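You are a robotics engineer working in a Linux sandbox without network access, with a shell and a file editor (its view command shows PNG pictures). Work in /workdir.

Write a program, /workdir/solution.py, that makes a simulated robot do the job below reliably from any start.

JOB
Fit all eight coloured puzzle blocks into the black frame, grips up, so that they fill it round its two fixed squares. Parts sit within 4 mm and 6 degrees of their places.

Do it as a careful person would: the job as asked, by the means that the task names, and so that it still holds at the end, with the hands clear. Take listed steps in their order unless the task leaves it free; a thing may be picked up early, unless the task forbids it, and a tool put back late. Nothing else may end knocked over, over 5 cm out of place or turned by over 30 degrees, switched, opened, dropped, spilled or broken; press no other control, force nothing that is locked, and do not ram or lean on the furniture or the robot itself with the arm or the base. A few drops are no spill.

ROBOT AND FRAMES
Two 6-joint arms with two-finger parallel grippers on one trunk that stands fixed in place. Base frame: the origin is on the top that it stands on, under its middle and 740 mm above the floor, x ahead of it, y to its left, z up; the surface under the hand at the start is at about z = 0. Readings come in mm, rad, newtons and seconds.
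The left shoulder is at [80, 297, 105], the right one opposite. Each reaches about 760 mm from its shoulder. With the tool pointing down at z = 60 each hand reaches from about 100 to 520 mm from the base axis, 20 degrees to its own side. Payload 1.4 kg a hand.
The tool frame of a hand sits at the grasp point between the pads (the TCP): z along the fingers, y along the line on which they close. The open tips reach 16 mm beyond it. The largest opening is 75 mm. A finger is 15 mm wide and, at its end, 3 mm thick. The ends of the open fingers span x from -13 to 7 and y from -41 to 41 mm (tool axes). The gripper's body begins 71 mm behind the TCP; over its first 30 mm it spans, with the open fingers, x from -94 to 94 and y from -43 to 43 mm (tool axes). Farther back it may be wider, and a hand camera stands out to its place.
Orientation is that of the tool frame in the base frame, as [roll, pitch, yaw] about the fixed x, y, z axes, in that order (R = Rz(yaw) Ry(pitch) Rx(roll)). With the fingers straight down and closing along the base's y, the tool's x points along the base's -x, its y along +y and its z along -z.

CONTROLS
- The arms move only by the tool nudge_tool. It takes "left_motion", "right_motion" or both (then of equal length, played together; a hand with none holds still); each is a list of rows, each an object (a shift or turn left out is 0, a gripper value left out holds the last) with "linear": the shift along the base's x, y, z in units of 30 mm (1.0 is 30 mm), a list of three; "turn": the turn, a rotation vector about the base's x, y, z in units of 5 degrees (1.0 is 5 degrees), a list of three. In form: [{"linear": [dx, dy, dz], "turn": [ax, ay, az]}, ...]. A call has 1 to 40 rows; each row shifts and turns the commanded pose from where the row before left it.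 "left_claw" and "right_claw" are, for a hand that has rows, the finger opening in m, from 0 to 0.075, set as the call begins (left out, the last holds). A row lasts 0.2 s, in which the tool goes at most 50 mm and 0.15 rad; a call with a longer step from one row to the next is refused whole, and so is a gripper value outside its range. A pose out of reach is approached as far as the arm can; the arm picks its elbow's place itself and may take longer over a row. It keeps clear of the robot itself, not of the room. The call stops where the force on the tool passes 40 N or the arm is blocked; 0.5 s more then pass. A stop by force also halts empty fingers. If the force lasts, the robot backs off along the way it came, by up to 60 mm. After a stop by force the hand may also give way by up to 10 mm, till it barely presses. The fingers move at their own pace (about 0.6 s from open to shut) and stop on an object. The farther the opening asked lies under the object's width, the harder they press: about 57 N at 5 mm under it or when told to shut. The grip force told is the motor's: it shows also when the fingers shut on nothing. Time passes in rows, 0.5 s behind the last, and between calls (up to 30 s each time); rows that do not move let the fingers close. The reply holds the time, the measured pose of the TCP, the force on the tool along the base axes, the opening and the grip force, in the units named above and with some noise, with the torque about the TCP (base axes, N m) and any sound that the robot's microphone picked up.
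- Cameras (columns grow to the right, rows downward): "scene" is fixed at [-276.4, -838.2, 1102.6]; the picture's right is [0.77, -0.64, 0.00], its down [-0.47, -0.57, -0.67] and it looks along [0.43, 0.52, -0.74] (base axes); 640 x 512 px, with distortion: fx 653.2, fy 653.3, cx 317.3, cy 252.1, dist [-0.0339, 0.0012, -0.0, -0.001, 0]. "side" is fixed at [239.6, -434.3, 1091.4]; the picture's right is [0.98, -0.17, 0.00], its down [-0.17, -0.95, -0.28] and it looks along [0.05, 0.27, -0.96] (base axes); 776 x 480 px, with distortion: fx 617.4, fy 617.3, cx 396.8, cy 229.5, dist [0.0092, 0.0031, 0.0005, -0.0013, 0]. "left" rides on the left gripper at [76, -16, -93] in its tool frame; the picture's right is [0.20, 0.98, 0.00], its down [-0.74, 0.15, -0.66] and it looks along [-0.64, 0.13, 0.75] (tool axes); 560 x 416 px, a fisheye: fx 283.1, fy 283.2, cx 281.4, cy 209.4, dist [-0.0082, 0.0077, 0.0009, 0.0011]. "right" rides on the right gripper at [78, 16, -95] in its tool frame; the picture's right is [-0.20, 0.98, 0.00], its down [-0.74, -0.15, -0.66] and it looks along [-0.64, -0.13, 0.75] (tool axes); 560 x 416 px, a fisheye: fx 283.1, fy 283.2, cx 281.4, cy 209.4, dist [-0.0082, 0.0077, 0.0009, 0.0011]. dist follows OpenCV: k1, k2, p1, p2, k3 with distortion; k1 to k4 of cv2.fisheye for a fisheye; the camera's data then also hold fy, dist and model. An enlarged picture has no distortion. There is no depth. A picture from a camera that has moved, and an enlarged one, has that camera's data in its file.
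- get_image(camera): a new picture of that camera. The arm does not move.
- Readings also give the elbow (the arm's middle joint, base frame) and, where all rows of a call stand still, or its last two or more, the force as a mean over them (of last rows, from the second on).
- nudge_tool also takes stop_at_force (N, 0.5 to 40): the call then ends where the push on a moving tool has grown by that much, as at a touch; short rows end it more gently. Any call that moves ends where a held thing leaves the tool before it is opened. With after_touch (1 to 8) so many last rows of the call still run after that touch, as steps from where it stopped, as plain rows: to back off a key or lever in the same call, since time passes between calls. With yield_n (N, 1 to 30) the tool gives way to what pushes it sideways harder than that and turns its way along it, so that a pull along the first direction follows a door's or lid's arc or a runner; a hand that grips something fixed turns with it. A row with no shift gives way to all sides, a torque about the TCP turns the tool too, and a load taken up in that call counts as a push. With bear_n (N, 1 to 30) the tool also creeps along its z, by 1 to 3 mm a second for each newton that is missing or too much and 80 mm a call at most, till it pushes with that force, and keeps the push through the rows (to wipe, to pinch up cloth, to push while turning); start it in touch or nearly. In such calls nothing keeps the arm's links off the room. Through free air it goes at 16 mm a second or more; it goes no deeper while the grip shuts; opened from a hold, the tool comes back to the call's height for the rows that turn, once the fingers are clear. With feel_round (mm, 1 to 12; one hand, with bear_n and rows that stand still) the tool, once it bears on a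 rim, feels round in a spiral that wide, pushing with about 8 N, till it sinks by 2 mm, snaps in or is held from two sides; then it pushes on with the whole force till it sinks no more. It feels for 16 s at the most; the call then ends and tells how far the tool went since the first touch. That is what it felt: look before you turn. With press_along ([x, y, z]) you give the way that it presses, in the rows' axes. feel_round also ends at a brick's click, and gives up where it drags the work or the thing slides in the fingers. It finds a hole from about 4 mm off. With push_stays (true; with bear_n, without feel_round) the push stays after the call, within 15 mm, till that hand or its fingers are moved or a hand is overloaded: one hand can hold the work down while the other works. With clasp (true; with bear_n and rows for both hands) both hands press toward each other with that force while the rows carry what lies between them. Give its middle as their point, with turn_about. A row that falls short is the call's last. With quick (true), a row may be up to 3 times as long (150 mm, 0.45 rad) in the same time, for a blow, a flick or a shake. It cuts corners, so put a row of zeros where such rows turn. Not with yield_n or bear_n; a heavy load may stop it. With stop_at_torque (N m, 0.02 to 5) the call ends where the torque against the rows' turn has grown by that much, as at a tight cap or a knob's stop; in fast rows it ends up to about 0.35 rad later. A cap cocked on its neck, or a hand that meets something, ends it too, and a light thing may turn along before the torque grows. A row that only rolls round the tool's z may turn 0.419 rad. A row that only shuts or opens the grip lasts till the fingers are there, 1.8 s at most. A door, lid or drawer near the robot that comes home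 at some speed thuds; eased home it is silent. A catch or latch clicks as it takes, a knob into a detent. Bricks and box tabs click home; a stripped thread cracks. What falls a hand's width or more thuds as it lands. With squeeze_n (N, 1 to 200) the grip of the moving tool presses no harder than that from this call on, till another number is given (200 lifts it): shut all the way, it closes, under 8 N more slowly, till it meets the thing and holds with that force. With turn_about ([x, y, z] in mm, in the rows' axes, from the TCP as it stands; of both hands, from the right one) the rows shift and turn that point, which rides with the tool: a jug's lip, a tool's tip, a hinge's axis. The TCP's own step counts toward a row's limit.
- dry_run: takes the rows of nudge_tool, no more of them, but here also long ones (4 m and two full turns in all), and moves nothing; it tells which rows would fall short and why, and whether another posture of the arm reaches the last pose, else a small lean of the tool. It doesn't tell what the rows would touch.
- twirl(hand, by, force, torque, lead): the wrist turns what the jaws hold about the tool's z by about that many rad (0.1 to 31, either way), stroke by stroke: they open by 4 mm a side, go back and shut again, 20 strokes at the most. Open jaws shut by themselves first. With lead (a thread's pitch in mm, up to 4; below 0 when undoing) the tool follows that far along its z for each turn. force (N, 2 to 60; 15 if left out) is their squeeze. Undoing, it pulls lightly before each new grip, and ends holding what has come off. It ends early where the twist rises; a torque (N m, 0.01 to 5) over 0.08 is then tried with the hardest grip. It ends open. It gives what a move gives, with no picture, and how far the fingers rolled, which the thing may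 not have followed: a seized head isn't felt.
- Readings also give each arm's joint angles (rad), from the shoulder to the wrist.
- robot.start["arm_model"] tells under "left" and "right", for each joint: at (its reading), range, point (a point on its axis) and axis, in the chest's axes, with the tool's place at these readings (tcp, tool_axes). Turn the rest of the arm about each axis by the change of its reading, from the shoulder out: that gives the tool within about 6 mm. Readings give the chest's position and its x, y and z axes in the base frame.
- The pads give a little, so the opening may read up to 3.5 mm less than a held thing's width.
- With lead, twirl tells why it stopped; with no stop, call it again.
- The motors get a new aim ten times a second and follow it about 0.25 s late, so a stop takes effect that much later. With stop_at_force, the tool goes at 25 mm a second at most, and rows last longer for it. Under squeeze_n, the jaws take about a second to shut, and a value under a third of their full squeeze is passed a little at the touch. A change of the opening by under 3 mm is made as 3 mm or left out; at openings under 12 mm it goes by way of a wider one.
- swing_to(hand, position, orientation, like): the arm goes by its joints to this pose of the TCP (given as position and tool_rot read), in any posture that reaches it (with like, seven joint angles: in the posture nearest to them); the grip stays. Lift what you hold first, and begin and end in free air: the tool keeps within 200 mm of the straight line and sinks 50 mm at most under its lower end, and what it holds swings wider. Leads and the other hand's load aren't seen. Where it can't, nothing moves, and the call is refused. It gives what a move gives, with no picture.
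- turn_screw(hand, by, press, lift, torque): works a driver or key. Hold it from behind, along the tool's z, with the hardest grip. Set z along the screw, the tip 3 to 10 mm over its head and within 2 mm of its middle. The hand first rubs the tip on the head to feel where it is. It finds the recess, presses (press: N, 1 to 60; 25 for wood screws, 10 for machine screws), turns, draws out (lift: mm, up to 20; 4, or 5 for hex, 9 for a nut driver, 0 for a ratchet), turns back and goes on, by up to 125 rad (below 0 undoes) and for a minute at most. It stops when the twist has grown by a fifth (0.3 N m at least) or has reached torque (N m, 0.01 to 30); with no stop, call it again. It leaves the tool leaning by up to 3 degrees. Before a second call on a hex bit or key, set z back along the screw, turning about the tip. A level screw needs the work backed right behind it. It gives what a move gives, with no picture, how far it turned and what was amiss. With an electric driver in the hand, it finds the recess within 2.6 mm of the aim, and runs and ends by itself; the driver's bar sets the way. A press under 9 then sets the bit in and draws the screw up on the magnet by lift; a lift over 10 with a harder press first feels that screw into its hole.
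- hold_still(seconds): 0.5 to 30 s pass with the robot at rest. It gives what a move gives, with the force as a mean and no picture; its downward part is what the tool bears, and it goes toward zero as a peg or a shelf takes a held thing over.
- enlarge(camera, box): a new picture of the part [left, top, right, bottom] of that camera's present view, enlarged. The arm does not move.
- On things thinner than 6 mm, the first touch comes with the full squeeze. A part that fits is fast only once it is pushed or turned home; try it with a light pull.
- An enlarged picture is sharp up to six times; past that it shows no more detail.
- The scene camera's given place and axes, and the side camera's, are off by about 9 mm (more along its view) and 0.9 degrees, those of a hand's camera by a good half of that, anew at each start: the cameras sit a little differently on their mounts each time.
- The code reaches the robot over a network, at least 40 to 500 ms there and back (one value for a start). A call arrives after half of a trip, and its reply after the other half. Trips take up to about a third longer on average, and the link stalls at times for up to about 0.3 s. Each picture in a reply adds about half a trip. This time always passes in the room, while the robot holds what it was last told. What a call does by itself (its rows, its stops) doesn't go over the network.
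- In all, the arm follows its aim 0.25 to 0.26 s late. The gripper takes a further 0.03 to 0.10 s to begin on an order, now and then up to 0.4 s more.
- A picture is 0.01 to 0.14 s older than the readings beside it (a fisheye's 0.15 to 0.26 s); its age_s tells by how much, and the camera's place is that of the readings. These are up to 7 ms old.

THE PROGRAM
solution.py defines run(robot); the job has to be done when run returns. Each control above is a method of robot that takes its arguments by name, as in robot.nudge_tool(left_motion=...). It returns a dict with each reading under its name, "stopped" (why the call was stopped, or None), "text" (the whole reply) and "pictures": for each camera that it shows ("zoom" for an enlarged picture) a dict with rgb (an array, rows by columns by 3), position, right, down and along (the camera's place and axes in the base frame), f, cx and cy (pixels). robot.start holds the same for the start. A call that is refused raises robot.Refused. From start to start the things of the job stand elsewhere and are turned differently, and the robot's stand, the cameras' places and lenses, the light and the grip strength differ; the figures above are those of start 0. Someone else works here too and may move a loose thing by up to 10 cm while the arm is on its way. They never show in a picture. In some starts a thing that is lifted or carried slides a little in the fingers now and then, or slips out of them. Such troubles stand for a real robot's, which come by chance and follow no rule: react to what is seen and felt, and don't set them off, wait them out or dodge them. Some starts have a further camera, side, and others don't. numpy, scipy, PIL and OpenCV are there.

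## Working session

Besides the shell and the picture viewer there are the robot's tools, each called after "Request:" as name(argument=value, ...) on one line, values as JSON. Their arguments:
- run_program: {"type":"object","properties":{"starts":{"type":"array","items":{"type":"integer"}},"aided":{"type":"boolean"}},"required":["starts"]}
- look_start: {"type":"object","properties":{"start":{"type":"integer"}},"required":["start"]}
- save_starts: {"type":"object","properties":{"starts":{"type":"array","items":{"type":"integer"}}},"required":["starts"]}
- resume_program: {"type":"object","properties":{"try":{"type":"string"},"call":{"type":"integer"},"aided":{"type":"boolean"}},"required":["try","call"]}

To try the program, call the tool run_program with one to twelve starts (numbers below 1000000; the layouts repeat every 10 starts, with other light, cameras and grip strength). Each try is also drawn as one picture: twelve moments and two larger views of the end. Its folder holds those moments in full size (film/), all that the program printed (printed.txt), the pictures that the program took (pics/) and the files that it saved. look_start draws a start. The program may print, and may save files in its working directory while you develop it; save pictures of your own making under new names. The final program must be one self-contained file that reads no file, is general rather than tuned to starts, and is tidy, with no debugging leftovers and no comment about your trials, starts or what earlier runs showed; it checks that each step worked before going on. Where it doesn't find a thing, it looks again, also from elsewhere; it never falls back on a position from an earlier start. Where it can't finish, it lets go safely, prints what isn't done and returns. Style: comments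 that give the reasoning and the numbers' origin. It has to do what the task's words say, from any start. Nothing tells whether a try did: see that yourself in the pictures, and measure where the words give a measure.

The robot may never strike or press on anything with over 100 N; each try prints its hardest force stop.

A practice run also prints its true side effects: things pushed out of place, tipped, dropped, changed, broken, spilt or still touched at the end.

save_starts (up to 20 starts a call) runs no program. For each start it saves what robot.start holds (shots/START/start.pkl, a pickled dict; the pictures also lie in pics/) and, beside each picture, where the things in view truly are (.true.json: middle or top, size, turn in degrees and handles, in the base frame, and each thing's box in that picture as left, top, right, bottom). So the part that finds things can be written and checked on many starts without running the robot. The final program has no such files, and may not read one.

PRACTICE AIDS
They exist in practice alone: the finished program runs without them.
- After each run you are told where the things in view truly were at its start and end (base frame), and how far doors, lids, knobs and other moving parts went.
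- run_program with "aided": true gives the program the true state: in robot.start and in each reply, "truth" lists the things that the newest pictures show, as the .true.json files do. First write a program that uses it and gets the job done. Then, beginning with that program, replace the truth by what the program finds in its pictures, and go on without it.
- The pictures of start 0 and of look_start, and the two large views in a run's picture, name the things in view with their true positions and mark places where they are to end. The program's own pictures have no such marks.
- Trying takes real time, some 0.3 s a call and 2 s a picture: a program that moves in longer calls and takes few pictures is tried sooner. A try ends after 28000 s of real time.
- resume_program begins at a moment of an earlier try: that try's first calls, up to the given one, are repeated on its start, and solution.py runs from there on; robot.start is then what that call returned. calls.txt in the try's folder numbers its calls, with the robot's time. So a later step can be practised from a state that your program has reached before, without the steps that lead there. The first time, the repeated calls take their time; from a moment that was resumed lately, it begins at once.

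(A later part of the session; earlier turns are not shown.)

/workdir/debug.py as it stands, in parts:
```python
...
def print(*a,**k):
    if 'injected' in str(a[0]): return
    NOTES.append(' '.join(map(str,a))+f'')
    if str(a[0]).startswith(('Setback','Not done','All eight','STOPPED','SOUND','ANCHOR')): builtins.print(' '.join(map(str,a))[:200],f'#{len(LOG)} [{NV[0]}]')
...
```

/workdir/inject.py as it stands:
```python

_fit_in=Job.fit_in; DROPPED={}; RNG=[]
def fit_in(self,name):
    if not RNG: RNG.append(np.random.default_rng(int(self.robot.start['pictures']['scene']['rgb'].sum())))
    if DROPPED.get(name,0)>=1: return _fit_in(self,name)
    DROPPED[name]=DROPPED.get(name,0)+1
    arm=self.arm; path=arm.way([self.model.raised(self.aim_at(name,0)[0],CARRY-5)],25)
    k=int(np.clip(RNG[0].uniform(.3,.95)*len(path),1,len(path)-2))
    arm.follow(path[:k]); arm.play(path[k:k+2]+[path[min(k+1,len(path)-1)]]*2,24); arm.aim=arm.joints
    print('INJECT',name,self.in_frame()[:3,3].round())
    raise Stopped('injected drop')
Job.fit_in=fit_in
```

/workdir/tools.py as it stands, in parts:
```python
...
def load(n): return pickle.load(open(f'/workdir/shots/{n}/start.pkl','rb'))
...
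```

```bash
cd /workdir && for s in 243 248 240; do echo == $s; grep "NEAR\|Setback\|rough\|at grip\|gripped\|^seat" runs/045_start$s/notes.txt | cut -c1-125 | awk '!/^seat/ || length($0)>0 {if(/^seat/) print substr($0,1,30); else print}' | head -75; done; python3 - <<'E'
import pickle
L=pickle.load(open('/workdir/runs/045_start243/log.pkl','rb')); last=None
for i,(n,kw,r) in enumerate(L):
    for t in r.get('truth') or []:
        if t['name']=='puzzle frame':
            c=tuple(round(x) for x in t['centre'])
            if c!=last: print(i+1,n,c,r.get('t')); last=c
E
```

```text
== 243
at grip [-0.15  0.16 -0.4  -0.65  0.8  -0.08] #63
gripped 17.90 #64
NEAR purple 115 113 -48 23
rough [ -4.19   0.    31.34 172.13  -0.    49.36] 12.60 32.00 [ 2.31  0.18  2.25  1.22  1.72 -0.2 ] #182
rough [ -4.19   0.    31.34 172.13  -0.    49.36] 12.60 32.00 [ 2.35  0.17  2.27  1.21  1.7  -0.17] #281
at grip [-0.49 -0.04  0.03 -0.08  1.36 -0.01] #292
gripped 12.10 #293
at grip [ 0.03  0.26 -0.12  0.75  0.17  0.08] #331
gripped 12.10 #332
seat purple 0.96 -0.13 0.05 | 
at grip [-0.53  0.27  0.07 -0.37  1.37  0.1 ] #384
gripped 38.20 #385
NEAR blue 117 126 -7 7
Setback with the blue block: the robot itself is in the arm's way
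rough [   0.35   -1.62   32.16 -137.17  111.08    4.79] 12.60 4.00 [ 2.44 -0.59  2.6   1.09  1.53 -1.17] #440
rough [   0.41   -0.91   32.25 -150.18   97.53    0.  ] 12.60 0.00 [ 2.62 -0.63  2.61  1.1   1.58 -1.2 ] #467
at grip [ 0.12 -0.51  0.28 -3.21  0.88  0.36] #486
gripped 12.10 #487
at grip [ 0.2   0.11 -0.61  1.46 -0.31 -0.17] #525
gripped 12.10 #526
seat blue 0.96 0.23 0.06 | pur
at grip [-0.01  0.21  0.52 -1.19  0.    0.06] #568
gripped 18.30 #569
NEAR white 106 41 -48 1
rough [ -1.66   0.    32.16 177.33  -0.    24.92] 12.60 16.00 [ 0.43 -0.42  2.55  1.11  1.48  0.59] #626
rough [ -2.95   0.    31.84 175.16  -0.    37.23] 12.60 24.00 [ 0.33 -0.27  2.5   1.13  1.43  0.49] #681
at grip [-0.61  0.46 -0.35  1.47  2.26  0.32] #693
gripped 12.10 #694
at grip [ 0.22 -0.22  0.8   1.47 -0.52 -0.06] #728
gripped 12.10 #729
seat white 0.90 -0.16 0.20 | p
at grip [ 0.19 -0.17 -0.63  0.15 -0.67  0.23] #787
gripped 18.30 #788
NEAR yellow 104 43 -64 1
rough [   3.82   -1.7    31.34  -30.71 -144.46   -8.8 ] 12.60 32.00 [0.19 0.02 2.46 1.17 1.37 0.29] #941
rough [  28.29  -21.76   18.98  -15.4  -146.54   -4.42] 19.18 32.00 [0.21 0.18 2.36 1.15 1.49 0.14] #1210
at grip [ 11.86  -0.66 -14.95  -0.26   4.15   0.06] #1222
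Setback with the yellow block: the fingers do not get to it
rough [   3.82   -1.7    31.34  -30.71 -144.46   -8.8 ] 12.60 32.00 [0.19 0.02 2.46 1.18 1.37 0.29] #1352
rough [  28.29  -21.76   18.98  -15.4  -146.54   -4.42] 19.18 32.00 [0.21 0.16 2.36 1.15 1.49 0.14] #1659
at grip [ 7.79 -0.48 -9.8  -0.54  0.76 -0.1 ] #1667
Setback with the yellow block: the fingers do not get to it
rough [   4.09   -0.87   31.34  -15.4  -146.54   -4.42] 12.60 32.00 [0.33 0.05 2.42 1.19 1.41 0.23] #1785
rough [  28.29  -21.76   18.98  -15.4  -146.54   -4.42] 19.18 32.00 [0.21 0.17 2.36 1.15 1.49 0.14] #2165
at grip [ 7.46  0.47 -9.97 -0.27  0.71 -0.04] #2173
Setback with the yellow block: the fingers do not get to it
rough [   4.09   -0.87   31.34  -15.4  -146.54   -4.42] 12.60 32.00 [0.33 0.06 2.42 1.18 1.41 0.23] #2291
rough [  28.29  -21.76   18.98  -15.4  -146.54   -4.42] 19.18 32.00 [0.21 0.18 2.36 1.15 1.49 0.14] #2726
at grip [  9.86   0.33 -11.61  -0.4    1.96  -0.04] #2735
Setback with the yellow block: the fingers do not get to it
rough [   3.82   -1.7    31.34  -30.71 -144.46   -8.8 ] 12.60 32.00 [0.19 0.02 2.46 1.17 1.37 0.29] #2872
rough [  28.29  -21.76   18.98  -15.4  -146.54   -4.42] 19.18 32.00 [0.21 0.17 2.36 1.15 1.49 0.14] #3332
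at grip [ 11.52   0.78 -15.52  -0.1    4.13   0.05] #3343
Setback with the yellow block: the fingers do not get to it
rough [   3.82   -1.7    31.34  -30.71 -144.46   -8.8 ] 12.60 32.00 [0.19 0.02 2.46 1.17 1.37 0.29] #3473
rough [  28.29  -21.76   18.98  -15.4  -146.54   -4.42] 19.18 32.00 [0.21 0.17 2.36 1.15 1.49 0.14] #3945
at grip [  7.77  -1.21 -11.23  -0.32   1.49  -0.13] #3954
Setback with the yellow block: the fingers do not get to it
rough [   3.82   -1.7    31.34  -30.71 -144.46   -8.8 ] 12.60 32.00 [0.19 0.02 2.46 1.17 1.37 0.29] #4090
rough [  28.29  -21.76   18.98  -15.4  -146.54   -4.42] 19.18 32.00 [0.21 0.17 2.36 1.15 1.49 0.14] #4563
at grip [ 11.29   0.16 -15.1   -0.22   4.13  -0.17] #4575
Setback with the yellow block: the fingers do not get to it
rough [   3.82   -1.7    31.34  -30.71 -144.46   -8.8 ] 12.60 32.00 [0.19 0.02 2.46 1.18 1.37 0.29] #4713
rough [  28.29  -21.76   18.98  -15.4  -146.54   -4.42] 19.18 32.00 [0.21 0.18 2.36 1.15 1.49 0.14] #5186
at grip [  8.89  -0.24 -13.07  -0.25   2.32   0.11] #5195
Setback with the yellow block: the fingers do not get to it
rough [   3.82   -1.7    31.34  -30.71 -144.46   -8.8 ] 12.60 32.00 [0.19 0.02 2.46 1.17 1.37 0.29] #5325
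rough [  28.29  -21.76   18.98  -15.4  -146.54   -4.42] 19.18 32.00 [0.21 0.16 2.36 1.15 1.49 0.14] #5796
at grip [ 18.06  -0.64 -26.86  -0.92  11.6   -0.25] #5814
Setback with the yellow block: the fingers do not get to it
at grip [ 0.11 -0.25 -0.09 -0.02 -0.55  0.01] #5831
gripped 17.90 #5832
NEAR teal 126 66 43 1
Setback with the teal block: stopped in row 2 (right hand): the arm was blocked (hand on the robot's body); the commanded pos
rough [  44.31   -0.92   19.4   -17.06 -162.33   -2.4 ] 19.18 16.00 [ 1.53  0.22  2.23  1.16  1.69 -0.15] #6316
== 248
at grip [ 0.36 -0.36  0.57  1.69 -1.08 -0.21] #24
gripped 18.20 #25
NEAR purple 119 72 -39 1
rough [ -40.    -20.     18.5  -179.07    0.      0.  ] 19.18 0.00 [ 1.16 -0.5   2.56  0.85  1.65  0.57] #193
at grip [-0.65  0.45 -0.17  1.    1.68 -0.19] #201
gripped 18.20 #202
at grip [ 0.04  0.33 -0.14  1.11 -0.54 -0.06] #235
gripped 11.90 #236
seat purple 0.93 -0.19 0.11 | 
at grip [ 0.2   0.81 -0.4   1.52 -0.11  0.2 ] #280
gripped 38.10 #281
NEAR blue 108 51 -52 1
rough [   1.66    0.     32.16   -0.   -163.15   -0.  ] 12.60 16.00 [ 0.26 -0.29  2.54  1.1   1.38  0.54] #324
rough [   2.95    0.     31.84   -0.   -155.19   -0.  ] 12.60 24.00 [ 0.15 -0.14  2.49  1.14  1.38  0.42] #365
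at grip [-0.78  0.34 -0.73  1.01  1.55  0.44] #378
gripped 11.90 #379
at grip [ 0.05  0.19  0.63  1.54 -0.53 -0.17] #412
gripped 11.90 #413
seat blue 0.97 0.15 0.05 | pur
at grip [-0.33  0.29  0.18  1.35  0.66 -0.17] #462
gripped 18.20 #463
NEAR orange 105 59 -24 1
rough [ -20.     28.48   18.98  108.6  -108.6    31.14] 19.18 32.00 [0.84 0.21 2.27 1.16 1.44 0.16] #720
at grip [ 0.03  0.97 -1.08  0.67  1.26  0.38] #730
gripped 18.20 #731
at grip [-0.3  -0.21  0.24 -2.01 -0.14 -0.07] #757
gripped 11.90 #758
seat orange 0.99 0.31 0.07 | p
at grip [-0.4   0.3  -0.87  0.19  0.05 -0.1 ] #815
gripped 18.20 #816
NEAR teal 109 62 38 1
rough [ -10.    -28.48   18.98 -108.6  -108.6   -31.14] 39.18 32.00 [0.43 0.17 2.34 1.13 1.38 0.24] #1132
rough [  -0.     -0.33   32.3  -122.49 -122.49   -8.57] 12.60 8.00 [ 0.63 -0.44  2.58  1.08  1.51  0.49] #1246
rough [ -10.    -28.48   18.98 -108.6  -108.6   -31.14] 39.18 32.00 [0.4  0.16 2.33 1.15 1.42 0.22] #1528
rough [  48.29   -1.76   18.98  -15.4  -146.54   -4.42] 19.18 32.00 [ 1.36  0.28  2.21  1.17  1.67 -0.1 ] #1807
at grip [ 5.57 -1.66 -3.91 -0.49  6.55 -0.99] #1820
Setback with the teal block: the fingers do not get to it
rough [ -10.    -28.48   18.98 -108.6  -108.6   -31.14] 39.18 32.00 [0.44 0.16 2.34 1.13 1.38 0.24] #2119
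rough [ -10.    -28.48   18.98 -108.6  -108.6   -31.14] 39.18 32.00 [0.4  0.16 2.35 1.13 1.43 0.22] #2425
at grip [ 1.53  1.09 -7.44  1.38  6.74  0.57] #2439
Setback with the teal block: the fingers do not get to it
rough [   0.87   -4.09   31.34  -95.66 -118.13  -27.43] 12.60 32.00 [0.64 0.08 2.36 1.18 1.4  0.24] #2543
rough [  48.29   -1.76   18.98  -15.4  -146.54   -4.42] 19.18 32.00 [ 1.37  0.27  2.21  1.17  1.67 -0.09] #2909
at grip [ 5.37 -1.6  -3.84 -0.61  6.36 -0.65] #2923
Setback with the teal block: the fingers do not get to it
rough [ -10.92  -24.31   19.4  -130.62 -105.77  -18.36] 39.18 16.00 [ 0.4  -0.2   2.52  1.02  1.41  0.45] #3270
rough [ -10.    -28.48   18.98 -108.6  -108.6   -31.14] 39.18 32.00 [0.39 0.16 2.34 1.15 1.43 0.22] #3650
rough [ -10.    -28.48   18.98 -108.6  -108.6   -31.14] 39.18 32.00 [0.4  0.16 2.35 1.13 1.43 0.22] #4029
at grip [-0.02 -0.65 -2.91 -0.39  4.43 -0.53] #4041
gripped 38.10 #4042
at grip [-0.08  0.33  0.11  1.89  0.62 -0.13] #4085
gripped 11.90 #4086
seat teal 0.98 0.80 0.16 | pur
at grip [-1.78 -1.35 -3.27  0.09 -0.18  0.01] #4142
gripped 17.80 #4143
NEAR red 135 99 69 1
rough [   0.61    2.89   31.84  100.16 -123.68   21.29] 12.60 24.00 [1.42 0.07 2.26 1.16 1.47 0.18] #4240
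rough [   1.79    4.19   32.61  107.25 -100.97   18.91] 12.60 33.95 [ 1.42  0.23  2.19  1.23  1.39 -0.13] #4709
rough [   1.79    4.19   32.61  107.25 -100.97   18.91] 12.60 33.95 [ 1.42  0.23  2.2   1.23  1.39 -0.13] #5277
at grip [-0.01 -0.42 -0.84 -1.15  1.58 -0.49] #5286
gripped 13.30 #5287
at grip [-0.31 -0.05 -0.68 -1.27  0.73  0.05] #5321
gripped 11.90 #5322
seat red 0.98 0.13 0.16 | pur 
at grip [ 0.07  0.18  0.43  0.82  1.09 -0.  ] #5366
gripped 18.20 #5367
NEAR green 107 58 -64 1
rough [  28.48   10.     18.98   -0.   -147.24   -0.  ] 39.18 32.00 [ 1.39  0.28  2.17  1.2   1.61 -0.02] #5736
at grip [ 3.61 -1.4  -8.98 -0.88  8.19 -0.48] #5751
Setback with the green block: the fingers do not get to it
rough [  28.48   10.     18.98   -0.   -147.24   -0.  ] 39.18 32.00 [ 1.39  0.28  2.17  1.2   1.58 -0.03] #6214
at grip [  4.03  -0.56 -11.78  -0.85  10.26  -0.25] #6232
Setback with the green block: the fingers do not get to it
rough [  24.31    9.08   19.4   -17.06 -162.33   -2.4 ] 39.18 16.00 [ 1.3  -0.03  2.35  1.04  1.54  0.08] #6752
rough [  28.48   10.     18.98   -0.   -147.24   -0.  ] 39.18 32.00 [ 1.4   0.27  2.19  1.19  1.58 -0.02] #7258
== 240
at grip [ 0.02 -0.22  0.29  1.51  1.65 -0.11] #32
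gripped 38.20 #33
NEAR orange 112 128 67 1
rough [ -1.66   0.    32.16 177.33  -0.    24.92] 12.60 16.00 [ 2.82 -0.32  2.53  1.13  1.74 -0.64] #180
at grip [-0.41 -0.75 -0.76 -0.6   1.9  -0.32] #190
gripped 12.10 #191
at grip [-0.24 -0.19 -0.01 -1.06 -0.29  0.21] #222
gripped 12.10 #223
seat orange 0.98 0.19 0.14 | o
at grip [ 0.15  0.18 -0.31  0.68 -0.06 -0.07] #283
gripped 18.20 #284
NEAR blue 139 72 -37 1
rough [ -1.66   0.    32.16 177.33  -0.    24.92] 12.60 16.00 [ 1.04 -0.28  2.44  1.08  1.5   0.44] #370
rough [  -3.82   -1.7    31.34 -162.49  -34.54  -46.59] 12.60 32.00 [1.2  0.1  2.25 1.22 1.55 0.21] #531
at grip [-0.45 -0.16  0.85 -0.59  1.53 -0.33] #542
gripped 15.60 #543
at grip [ 0.12  0.13 -0.58  1.05  0.31 -0.11] #578
gripped 12.10 #579
seat blue 0.93 0.12 0.37 | ora
at grip [ 0.61  0.08  0.77 -0.41 -0.72 -0.16] #644
gripped 18.20 #645
NEAR white 109 111 -61 3
rough [  20.    -28.48   18.98 -108.6  -108.6   -31.14] 19.18 32.00 [ 2.26  0.26  2.22  1.21  1.61 -0.08] #1032
at grip [ 0.06  0.16 -0.86  0.75  0.    0.64] #1040
gripped 18.20 #1041
at grip [-0.24  0.03 -0.15 -0.36  0.51  0.2 ] #1082
gripped 11.90 #1083
seat white 0.92 -0.16 0.12 | o
at grip [-0.23  0.17  0.47  0.42  0.73 -0.04] #1132
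gripped 18.20 #1133
NEAR purple 108 48 -59 1
rough [ -4.19   0.    31.34 172.13  -0.    49.36] 12.60 32.00 [ 0.19 -0.07  2.46  1.17  1.3   0.33] #1224
rough [ -20.    -20.     18.5  -179.07    0.      0.  ] 19.18 0.00 [ 0.52 -0.62  2.64  0.97  1.53  0.76] #1343
at grip [-0.48  0.23 -0.39  1.58  1.6  -0.07] #1351
gripped 18.00 #1352
at grip [-0.12  0.41  0.1   1.75 -0.15 -0.01] #1384
gripped 12.10 #1385
seat purple 1.00 0.34 0.25 | o
at grip [ 0.63 -0.11 -2.24  0.71  0.56 -0.06] #1457
gripped 18.40 #1458
NEAR red 138 93 -69 1
rough [  42.23    0.     19.11   -0.   -171.11   -0.  ] 19.18 8.00 [ 1.07 -0.18  2.46  0.98  1.46  0.7 ] #1702
at grip [ -1.12   1.78 -10.98   6.46   8.79   1.4 ] #1720
Setback with the red block: the fingers do not get to it
rough [ 38.91  -0.23  18.84 -18.3  174.15   0.64] 19.18 4.00 [ 1.25 -0.36  2.53  0.92  1.6   0.68] #1995
at grip [ 0.33  0.46 -0.68  0.81  1.22 -0.21] #2007
gripped 18.40 #2008
at grip [-0.19 -0.39  0.39 -1.13 -0.17 -0.09] #2045
gripped 12.10 #2046
seat red 1.00 0.16 0.12 | ora 
at grip [ 0.47  0.2   0.93 -0.74 -0.74  0.23] #2090
gripped 18.40 #2091
NEAR green 138 89 -27 1
rough [ -20.    -26.51   19.35 -113.45 -113.45  -24.12] 19.18 24.00 [1.24 0.19 2.22 1.15 1.5  0.13] #2392
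at grip [ 1.15 -0.58 -2.5   0.2   1.45 -0.35] #2403
gripped 18.20 #2404
at grip [-0.06 -0.28 -0.18 -0.8   0.84  0.08] #2438
gripped 12.10 #2439
seat green 0.99 0.14 0.04 | or
seat orange 0.93 0.11 0.16 | o
seat blue 0.96 0.02 0.08 | blu
seat white 0.76 0.66 0.19 | wh
seat purple 0.90 0.04 0.26 | p
seat red 0.96 0.06 0.10 | red 
seat green 0.97 -0.28 0.08 | g
1 nudge_tool (300, -185, 16) 3.6
809 nudge_tool (300, -184, 16) 1199.6
15760 nudge_tool (299, -186, 19) 10201.4
15775 nudge_tool (299, -185, 19) 10229.7
```

```bash
cd /workdir && grep -v "dry\|inch" runs/045_start243/notes.txt | awk '/#1563[0-9]/{f=1} f' | cut -c1-170 | head -130
```

```text
(no output)
```

```bash
cd /workdir && grep -v "dry\|  inch" runs/045_start243/notes.txt | tail -150 | grep -v "   go" | cut -c1-190 | head -120
```

```text
TEXT 15737 ['stops so far: 1']
TEXT 15738 ['stops so far: 1']
TEXT 15739 ['stops so far: 1']
TEXT 15740 ['stops so far: 1']
   [209] inspect 0.80 fra 0.85/282
   [210] close fra 0.75/664
TEXT 15743 ['stops so far: 1']
   [211] inspect 0.95 pur 0.95/118
   [212] close pur 0.80/163
   [213] sight fra 0.95/522 blu 0.94/104 gre 0.89/75
TEXT 15747 ['stops so far: 1']
BLOCK purple [ 278.18 -235.58   10.41    0.04   -0.01   -1.49] True 0.00 [0.24 0.01 2.15 0.95 1.55 0.16] #15749
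TEXT 15750 ['stops so far: 1']
   [214] close pur 0.83/170
take 34.70 [1.21 0.48 1.23 1.01 0.07 0.45] #15751
TEXT 15753 ['stops so far: 1']
TEXT 15754 ['stops so far: 1']
   [215] close pur 0.74/198
take 7 [0.62 0.66 0.25 0.18 0.27 0.45] #15755
TEXT 15756 ['stops so far: 1']
TEXT 15757 ['stops so far: 1']
TEXT 15758 ['stops so far: 1']
at grip [-0.25 -0.31  0.13  0.04  1.22 -0.11] #15758
TEXT 15759 ['stops so far: 1']
gripped 12.10 #15759
TEXT 15760 ['stops so far: 1']
   [216] close pur 0.89/131
held [ 0.39 -0.49 -0.19 -0.08  0.18  0.02] #15761
TEXT 15762 ['stops so far: 1']
   [217] sight fra 0.95/356 blu 0.94/83 gre 0.92/140 pur 0.93/102
TEXT 15764 ['stops so far: 1']
TEXT 15765 ['stops so far: 1']
   [218] sight fra 0.91/273 blu 1.00/92 gre 0.86/132 pur 0.92/127
TEXT 15767 ['stops so far: 1']
   [219] sight fra 0.88/247 blu 0.96/75 gre 0.78/100 pur 0.91/129
gate [ 0.   22.49  0.    3.88  0.77  4.26] purple [ 0.25 -2.7   0.26] z 12.82 tilt 2.47 target [-0.1   0.08  0.01] 0.71 #15768
TEXT 15769 ['stops so far: 1']
TEXT 15770 ['stops so far: 1']
TEXT 15771 ['stops so far: 1']
   [220] sight fra 0.88/255 blu 0.93/84 gre 0.78/99 pur 0.94/130
gate [ 0.   22.45  0.    2.41  0.5   1.95] purple [ 0.53 -2.37 -0.1 ] z 12.87 tilt 2.40 target [-0.1   0.08  0.02] 0.71 #15772
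TEXT 15773 ['stops so far: 1']
TEXT 15774 ['stops so far: 1']
TEXT 15775 ['stops so far: 1']
TEXT 15776 ['stops so far: 1']
TEXT 15777 ['stops so far: 1']
TEXT 15778 ['stops so far: 1']
TEXT 15779 ['stops so far: 1']
TEXT 15780 ['stops so far: 1']
TEXT 15781 ['stops so far: 1']
entered purple [-0.06  0.5   0.12] z 6.97 tilt 0.69 target [-0.1   0.08  0.02] 0.71 #15781
TEXT 15782 ['stops so far: 1']
TEXT 15783 ['stops so far: 1']
TEXT 15784 ['stops so far: 1']
TEXT 15785 ['stops so far: 1']
TEXT 15786 ['stops so far: 1']
TEXT 15787 ['stops so far: 1']
TEXT 15788 ['stops so far: 1']
   [221] sight fra 0.89/269 blu 0.93/73 gre 0.69/96 pur 0.90/88
floor purple [-0.06 -1.05  0.2 ] z 0.14 tilt 0.60 target [-0.11  0.09  0.01] 0.71 #15789
TEXT 15790 ['stops so far: 1']
TEXT 15791 ['stops so far: 1']
   [222] sight fra 0.93/432 blu 1.00/43 gre 0.88/140 pur 0.96/93
seat purple 0.96 -0.23 0.19 | blu [-0.33 -0.41  0.03] gre [ 0.87 -0.64  0.1 ] pur [ 0.03 -1.13  0.33] #15792
TEXT 15793 ['stops so far: 1']
   [223] inspect 0.94 whi 0.94/130
   [224] close whi 0.93/105
   [225] sight fra 0.93/629 blu 0.94/122 gre 0.93/100 pur 0.86/132
TEXT 15797 ['stops so far: 1']
BLOCK white [ 292.16 -189.34   21.62    0.17   -0.25   -1.36] True 0.00 [ 0.52 -0.11  2.21  0.81  1.73  0.29] #15799
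TEXT 15800 ['stops so far: 1']
   [226] close whi 0.90/205
take 34.70 [0.55 0.1  2.58 0.1  0.23 0.23] #15801
TEXT 15803 ['stops so far: 1']
TEXT 15804 ['stops so far: 1']
   [227] close whi 0.87/223
take 7 [0.85 0.46 0.4  0.   0.24 0.2 ] #15805
TEXT 15806 ['stops so far: 1']
TEXT 15807 ['stops so far: 1']
TEXT 15808 ['stops so far: 1']
TEXT 15809 ['stops so far: 1']
TEXT 15810 ['stops so far: 1']
TEXT 15811 ['stops so far: 1']
TEXT 15812 ['stops so far: 1']
TEXT 15813 ['stops so far: 1']
TEXT 15814 ['stops so far: 1']
TEXT 15815 ['stops so far: 1']
TEXT 15816 ['stops so far: 1']
at grip [-0.46  0.02 -0.4   0.4   1.55 -0.31] #15816
TEXT 15817 ['stops so far: 1']
gripped 12.10 #15817
TEXT 15818 ['stops so far: 1']
   [228] close whi 0.94/193
held [ 0.22 -0.24 -0.01 -0.07 -0.28  0.06] #15819
TEXT 15820 ['stops so far: 1']
   [229] sight fra 0.89/465 blu 1.00/11 gre 1.00/47 pur 0.82/78 whi 0.93/144
TEXT 15822 ['stops so far: 1']
TEXT 15823 ['stops so far: 1']
   [230] sight fra 0.91/503 blu 1.00/33 gre 1.00/72 pur 0.90/73 whi 0.92/148
TEXT 15825 ['stops so far: 1']
   [231] sight fra 0.96/386 blu 1.00/42 gre 0.94/82 pur 0.86/108 whi 0.90/157
gate [ 0.   15.63  0.    4.43  2.17  0.69] white [ 0.44 -2.42 -0.01] z 11.95 tilt 1.76 target [ 0.36 -0.2   0.03] 0.44 #15826
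TEXT 15827 ['stops so far: 1']
TEXT 15828 ['stops so far: 1']
TEXT 15829 ['stops so far: 1']
   [232] sight fra 0.95/380 blu 1.00/36 gre 0.95/83 pur 0.82/107 whi 0.90/154
gate [ 0.   15.43  0.    1.03  2.31  0.05] white [ 0.08 -1.52  0.02] z 12.04 tilt 1.56 target [ 0.38 -0.21  0.03] 0.43 #15830
TEXT 15831 ['stops so far: 1']
TEXT 15832 ['stops so far: 1']
entered white [-0.06 -0.02  0.13] z 8.45 tilt 0.74 target [ 0.38 -0.21  0.03] 0.43 #15832
TEXT 15833 ['stops so far: 1']
TEXT 15834 ['stops so far: 1']
TEXT 15835 ['stops so far: 1']
TEXT 15836 ['stops so far: 1']
TEXT 15837 ['stops so far: 1']
TEXT 15838 ['stops so far: 1']
TEXT 15839 ['stops so far: 1']
TEXT 15840 ['stops so far: 1']
   [233] sight fra 0.97/363 blu 0.95/38 gre 0.92/84 pur 0.83/121 whi 0.93/107
floor white [-0.11 -0.37 -0.02] z 0.21 tilt 0.67 target [ 0.32 -0.2   0.01] 0.49 #15841
```

```bash
cd /workdir && ls && cat build.sh && wc -l src/*.py && ls runs | tail -8
```

```text
M15.pkl
bank.py
build.sh
debug.py
dev.py
ds.py
e3.py
e4.py
e5.py
e6.py
e7.py
exp1.py
explore.py
final_v1.py
final_v2.py
fr.py
fr2.py
inject.py
judge.py
kf.py
kin.py
near.py
near2.py
pics
pinch.py
probe.py
probe2.py
probe3.py
probe4.py
probe5.py
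puz.py
resume_head.py
runs
shots
solution.py
src
src_v1
src_v2
src_v3
src_v4
src_v5
src_v6
src_v7
src_v8
src_v9
start0
t1.pkl
t1.py
t10.py
t11.py
t12.py
t13.py
t14.py
t15.py
t16.py
t17.py
t18.py
t19.py
t2.py
t20.py
t21.py
t22.py
t23.py
t24.py
t25.py
t26.py
t27.pkl
t27.py
t28.py
t29.py
t3.py
t30.pkl
t30.py
t31.py
t32.pkl
t32.py
t33.py
t34.py
t35.py
t36.py
t37.py
t38.py
t39.py
t4.py
t40.py
t41.py
t42.py
t5.py
t6.py
t7.py
t8.py
t9.py
tmp_a.png
tools.py
view
vis0.py
cd /workdir
case "$1" in
 final) cat src/[a-y]_*.py | grep -v '^ *note(\|^ *self.report(' > solution.py;;
 inject) cat src/[a-y]_*.py debug.py inject.py > solution.py;;
 *) cat src/[a-y]_*.py debug.py > solution.py;;
esac
python3 -c "import solution"
  207 src/a_geom.py
  258 src/b_view.py
   96 src/c_find.py
  280 src/d_arm.py
   84 src/e_eye.py
  111 src/f_plan.py
  556 src/g_job.py
 1592 total
043_start225
044_start230
044_start233
044_start235
044_start238
045_start240
045_start243
045_start248
```

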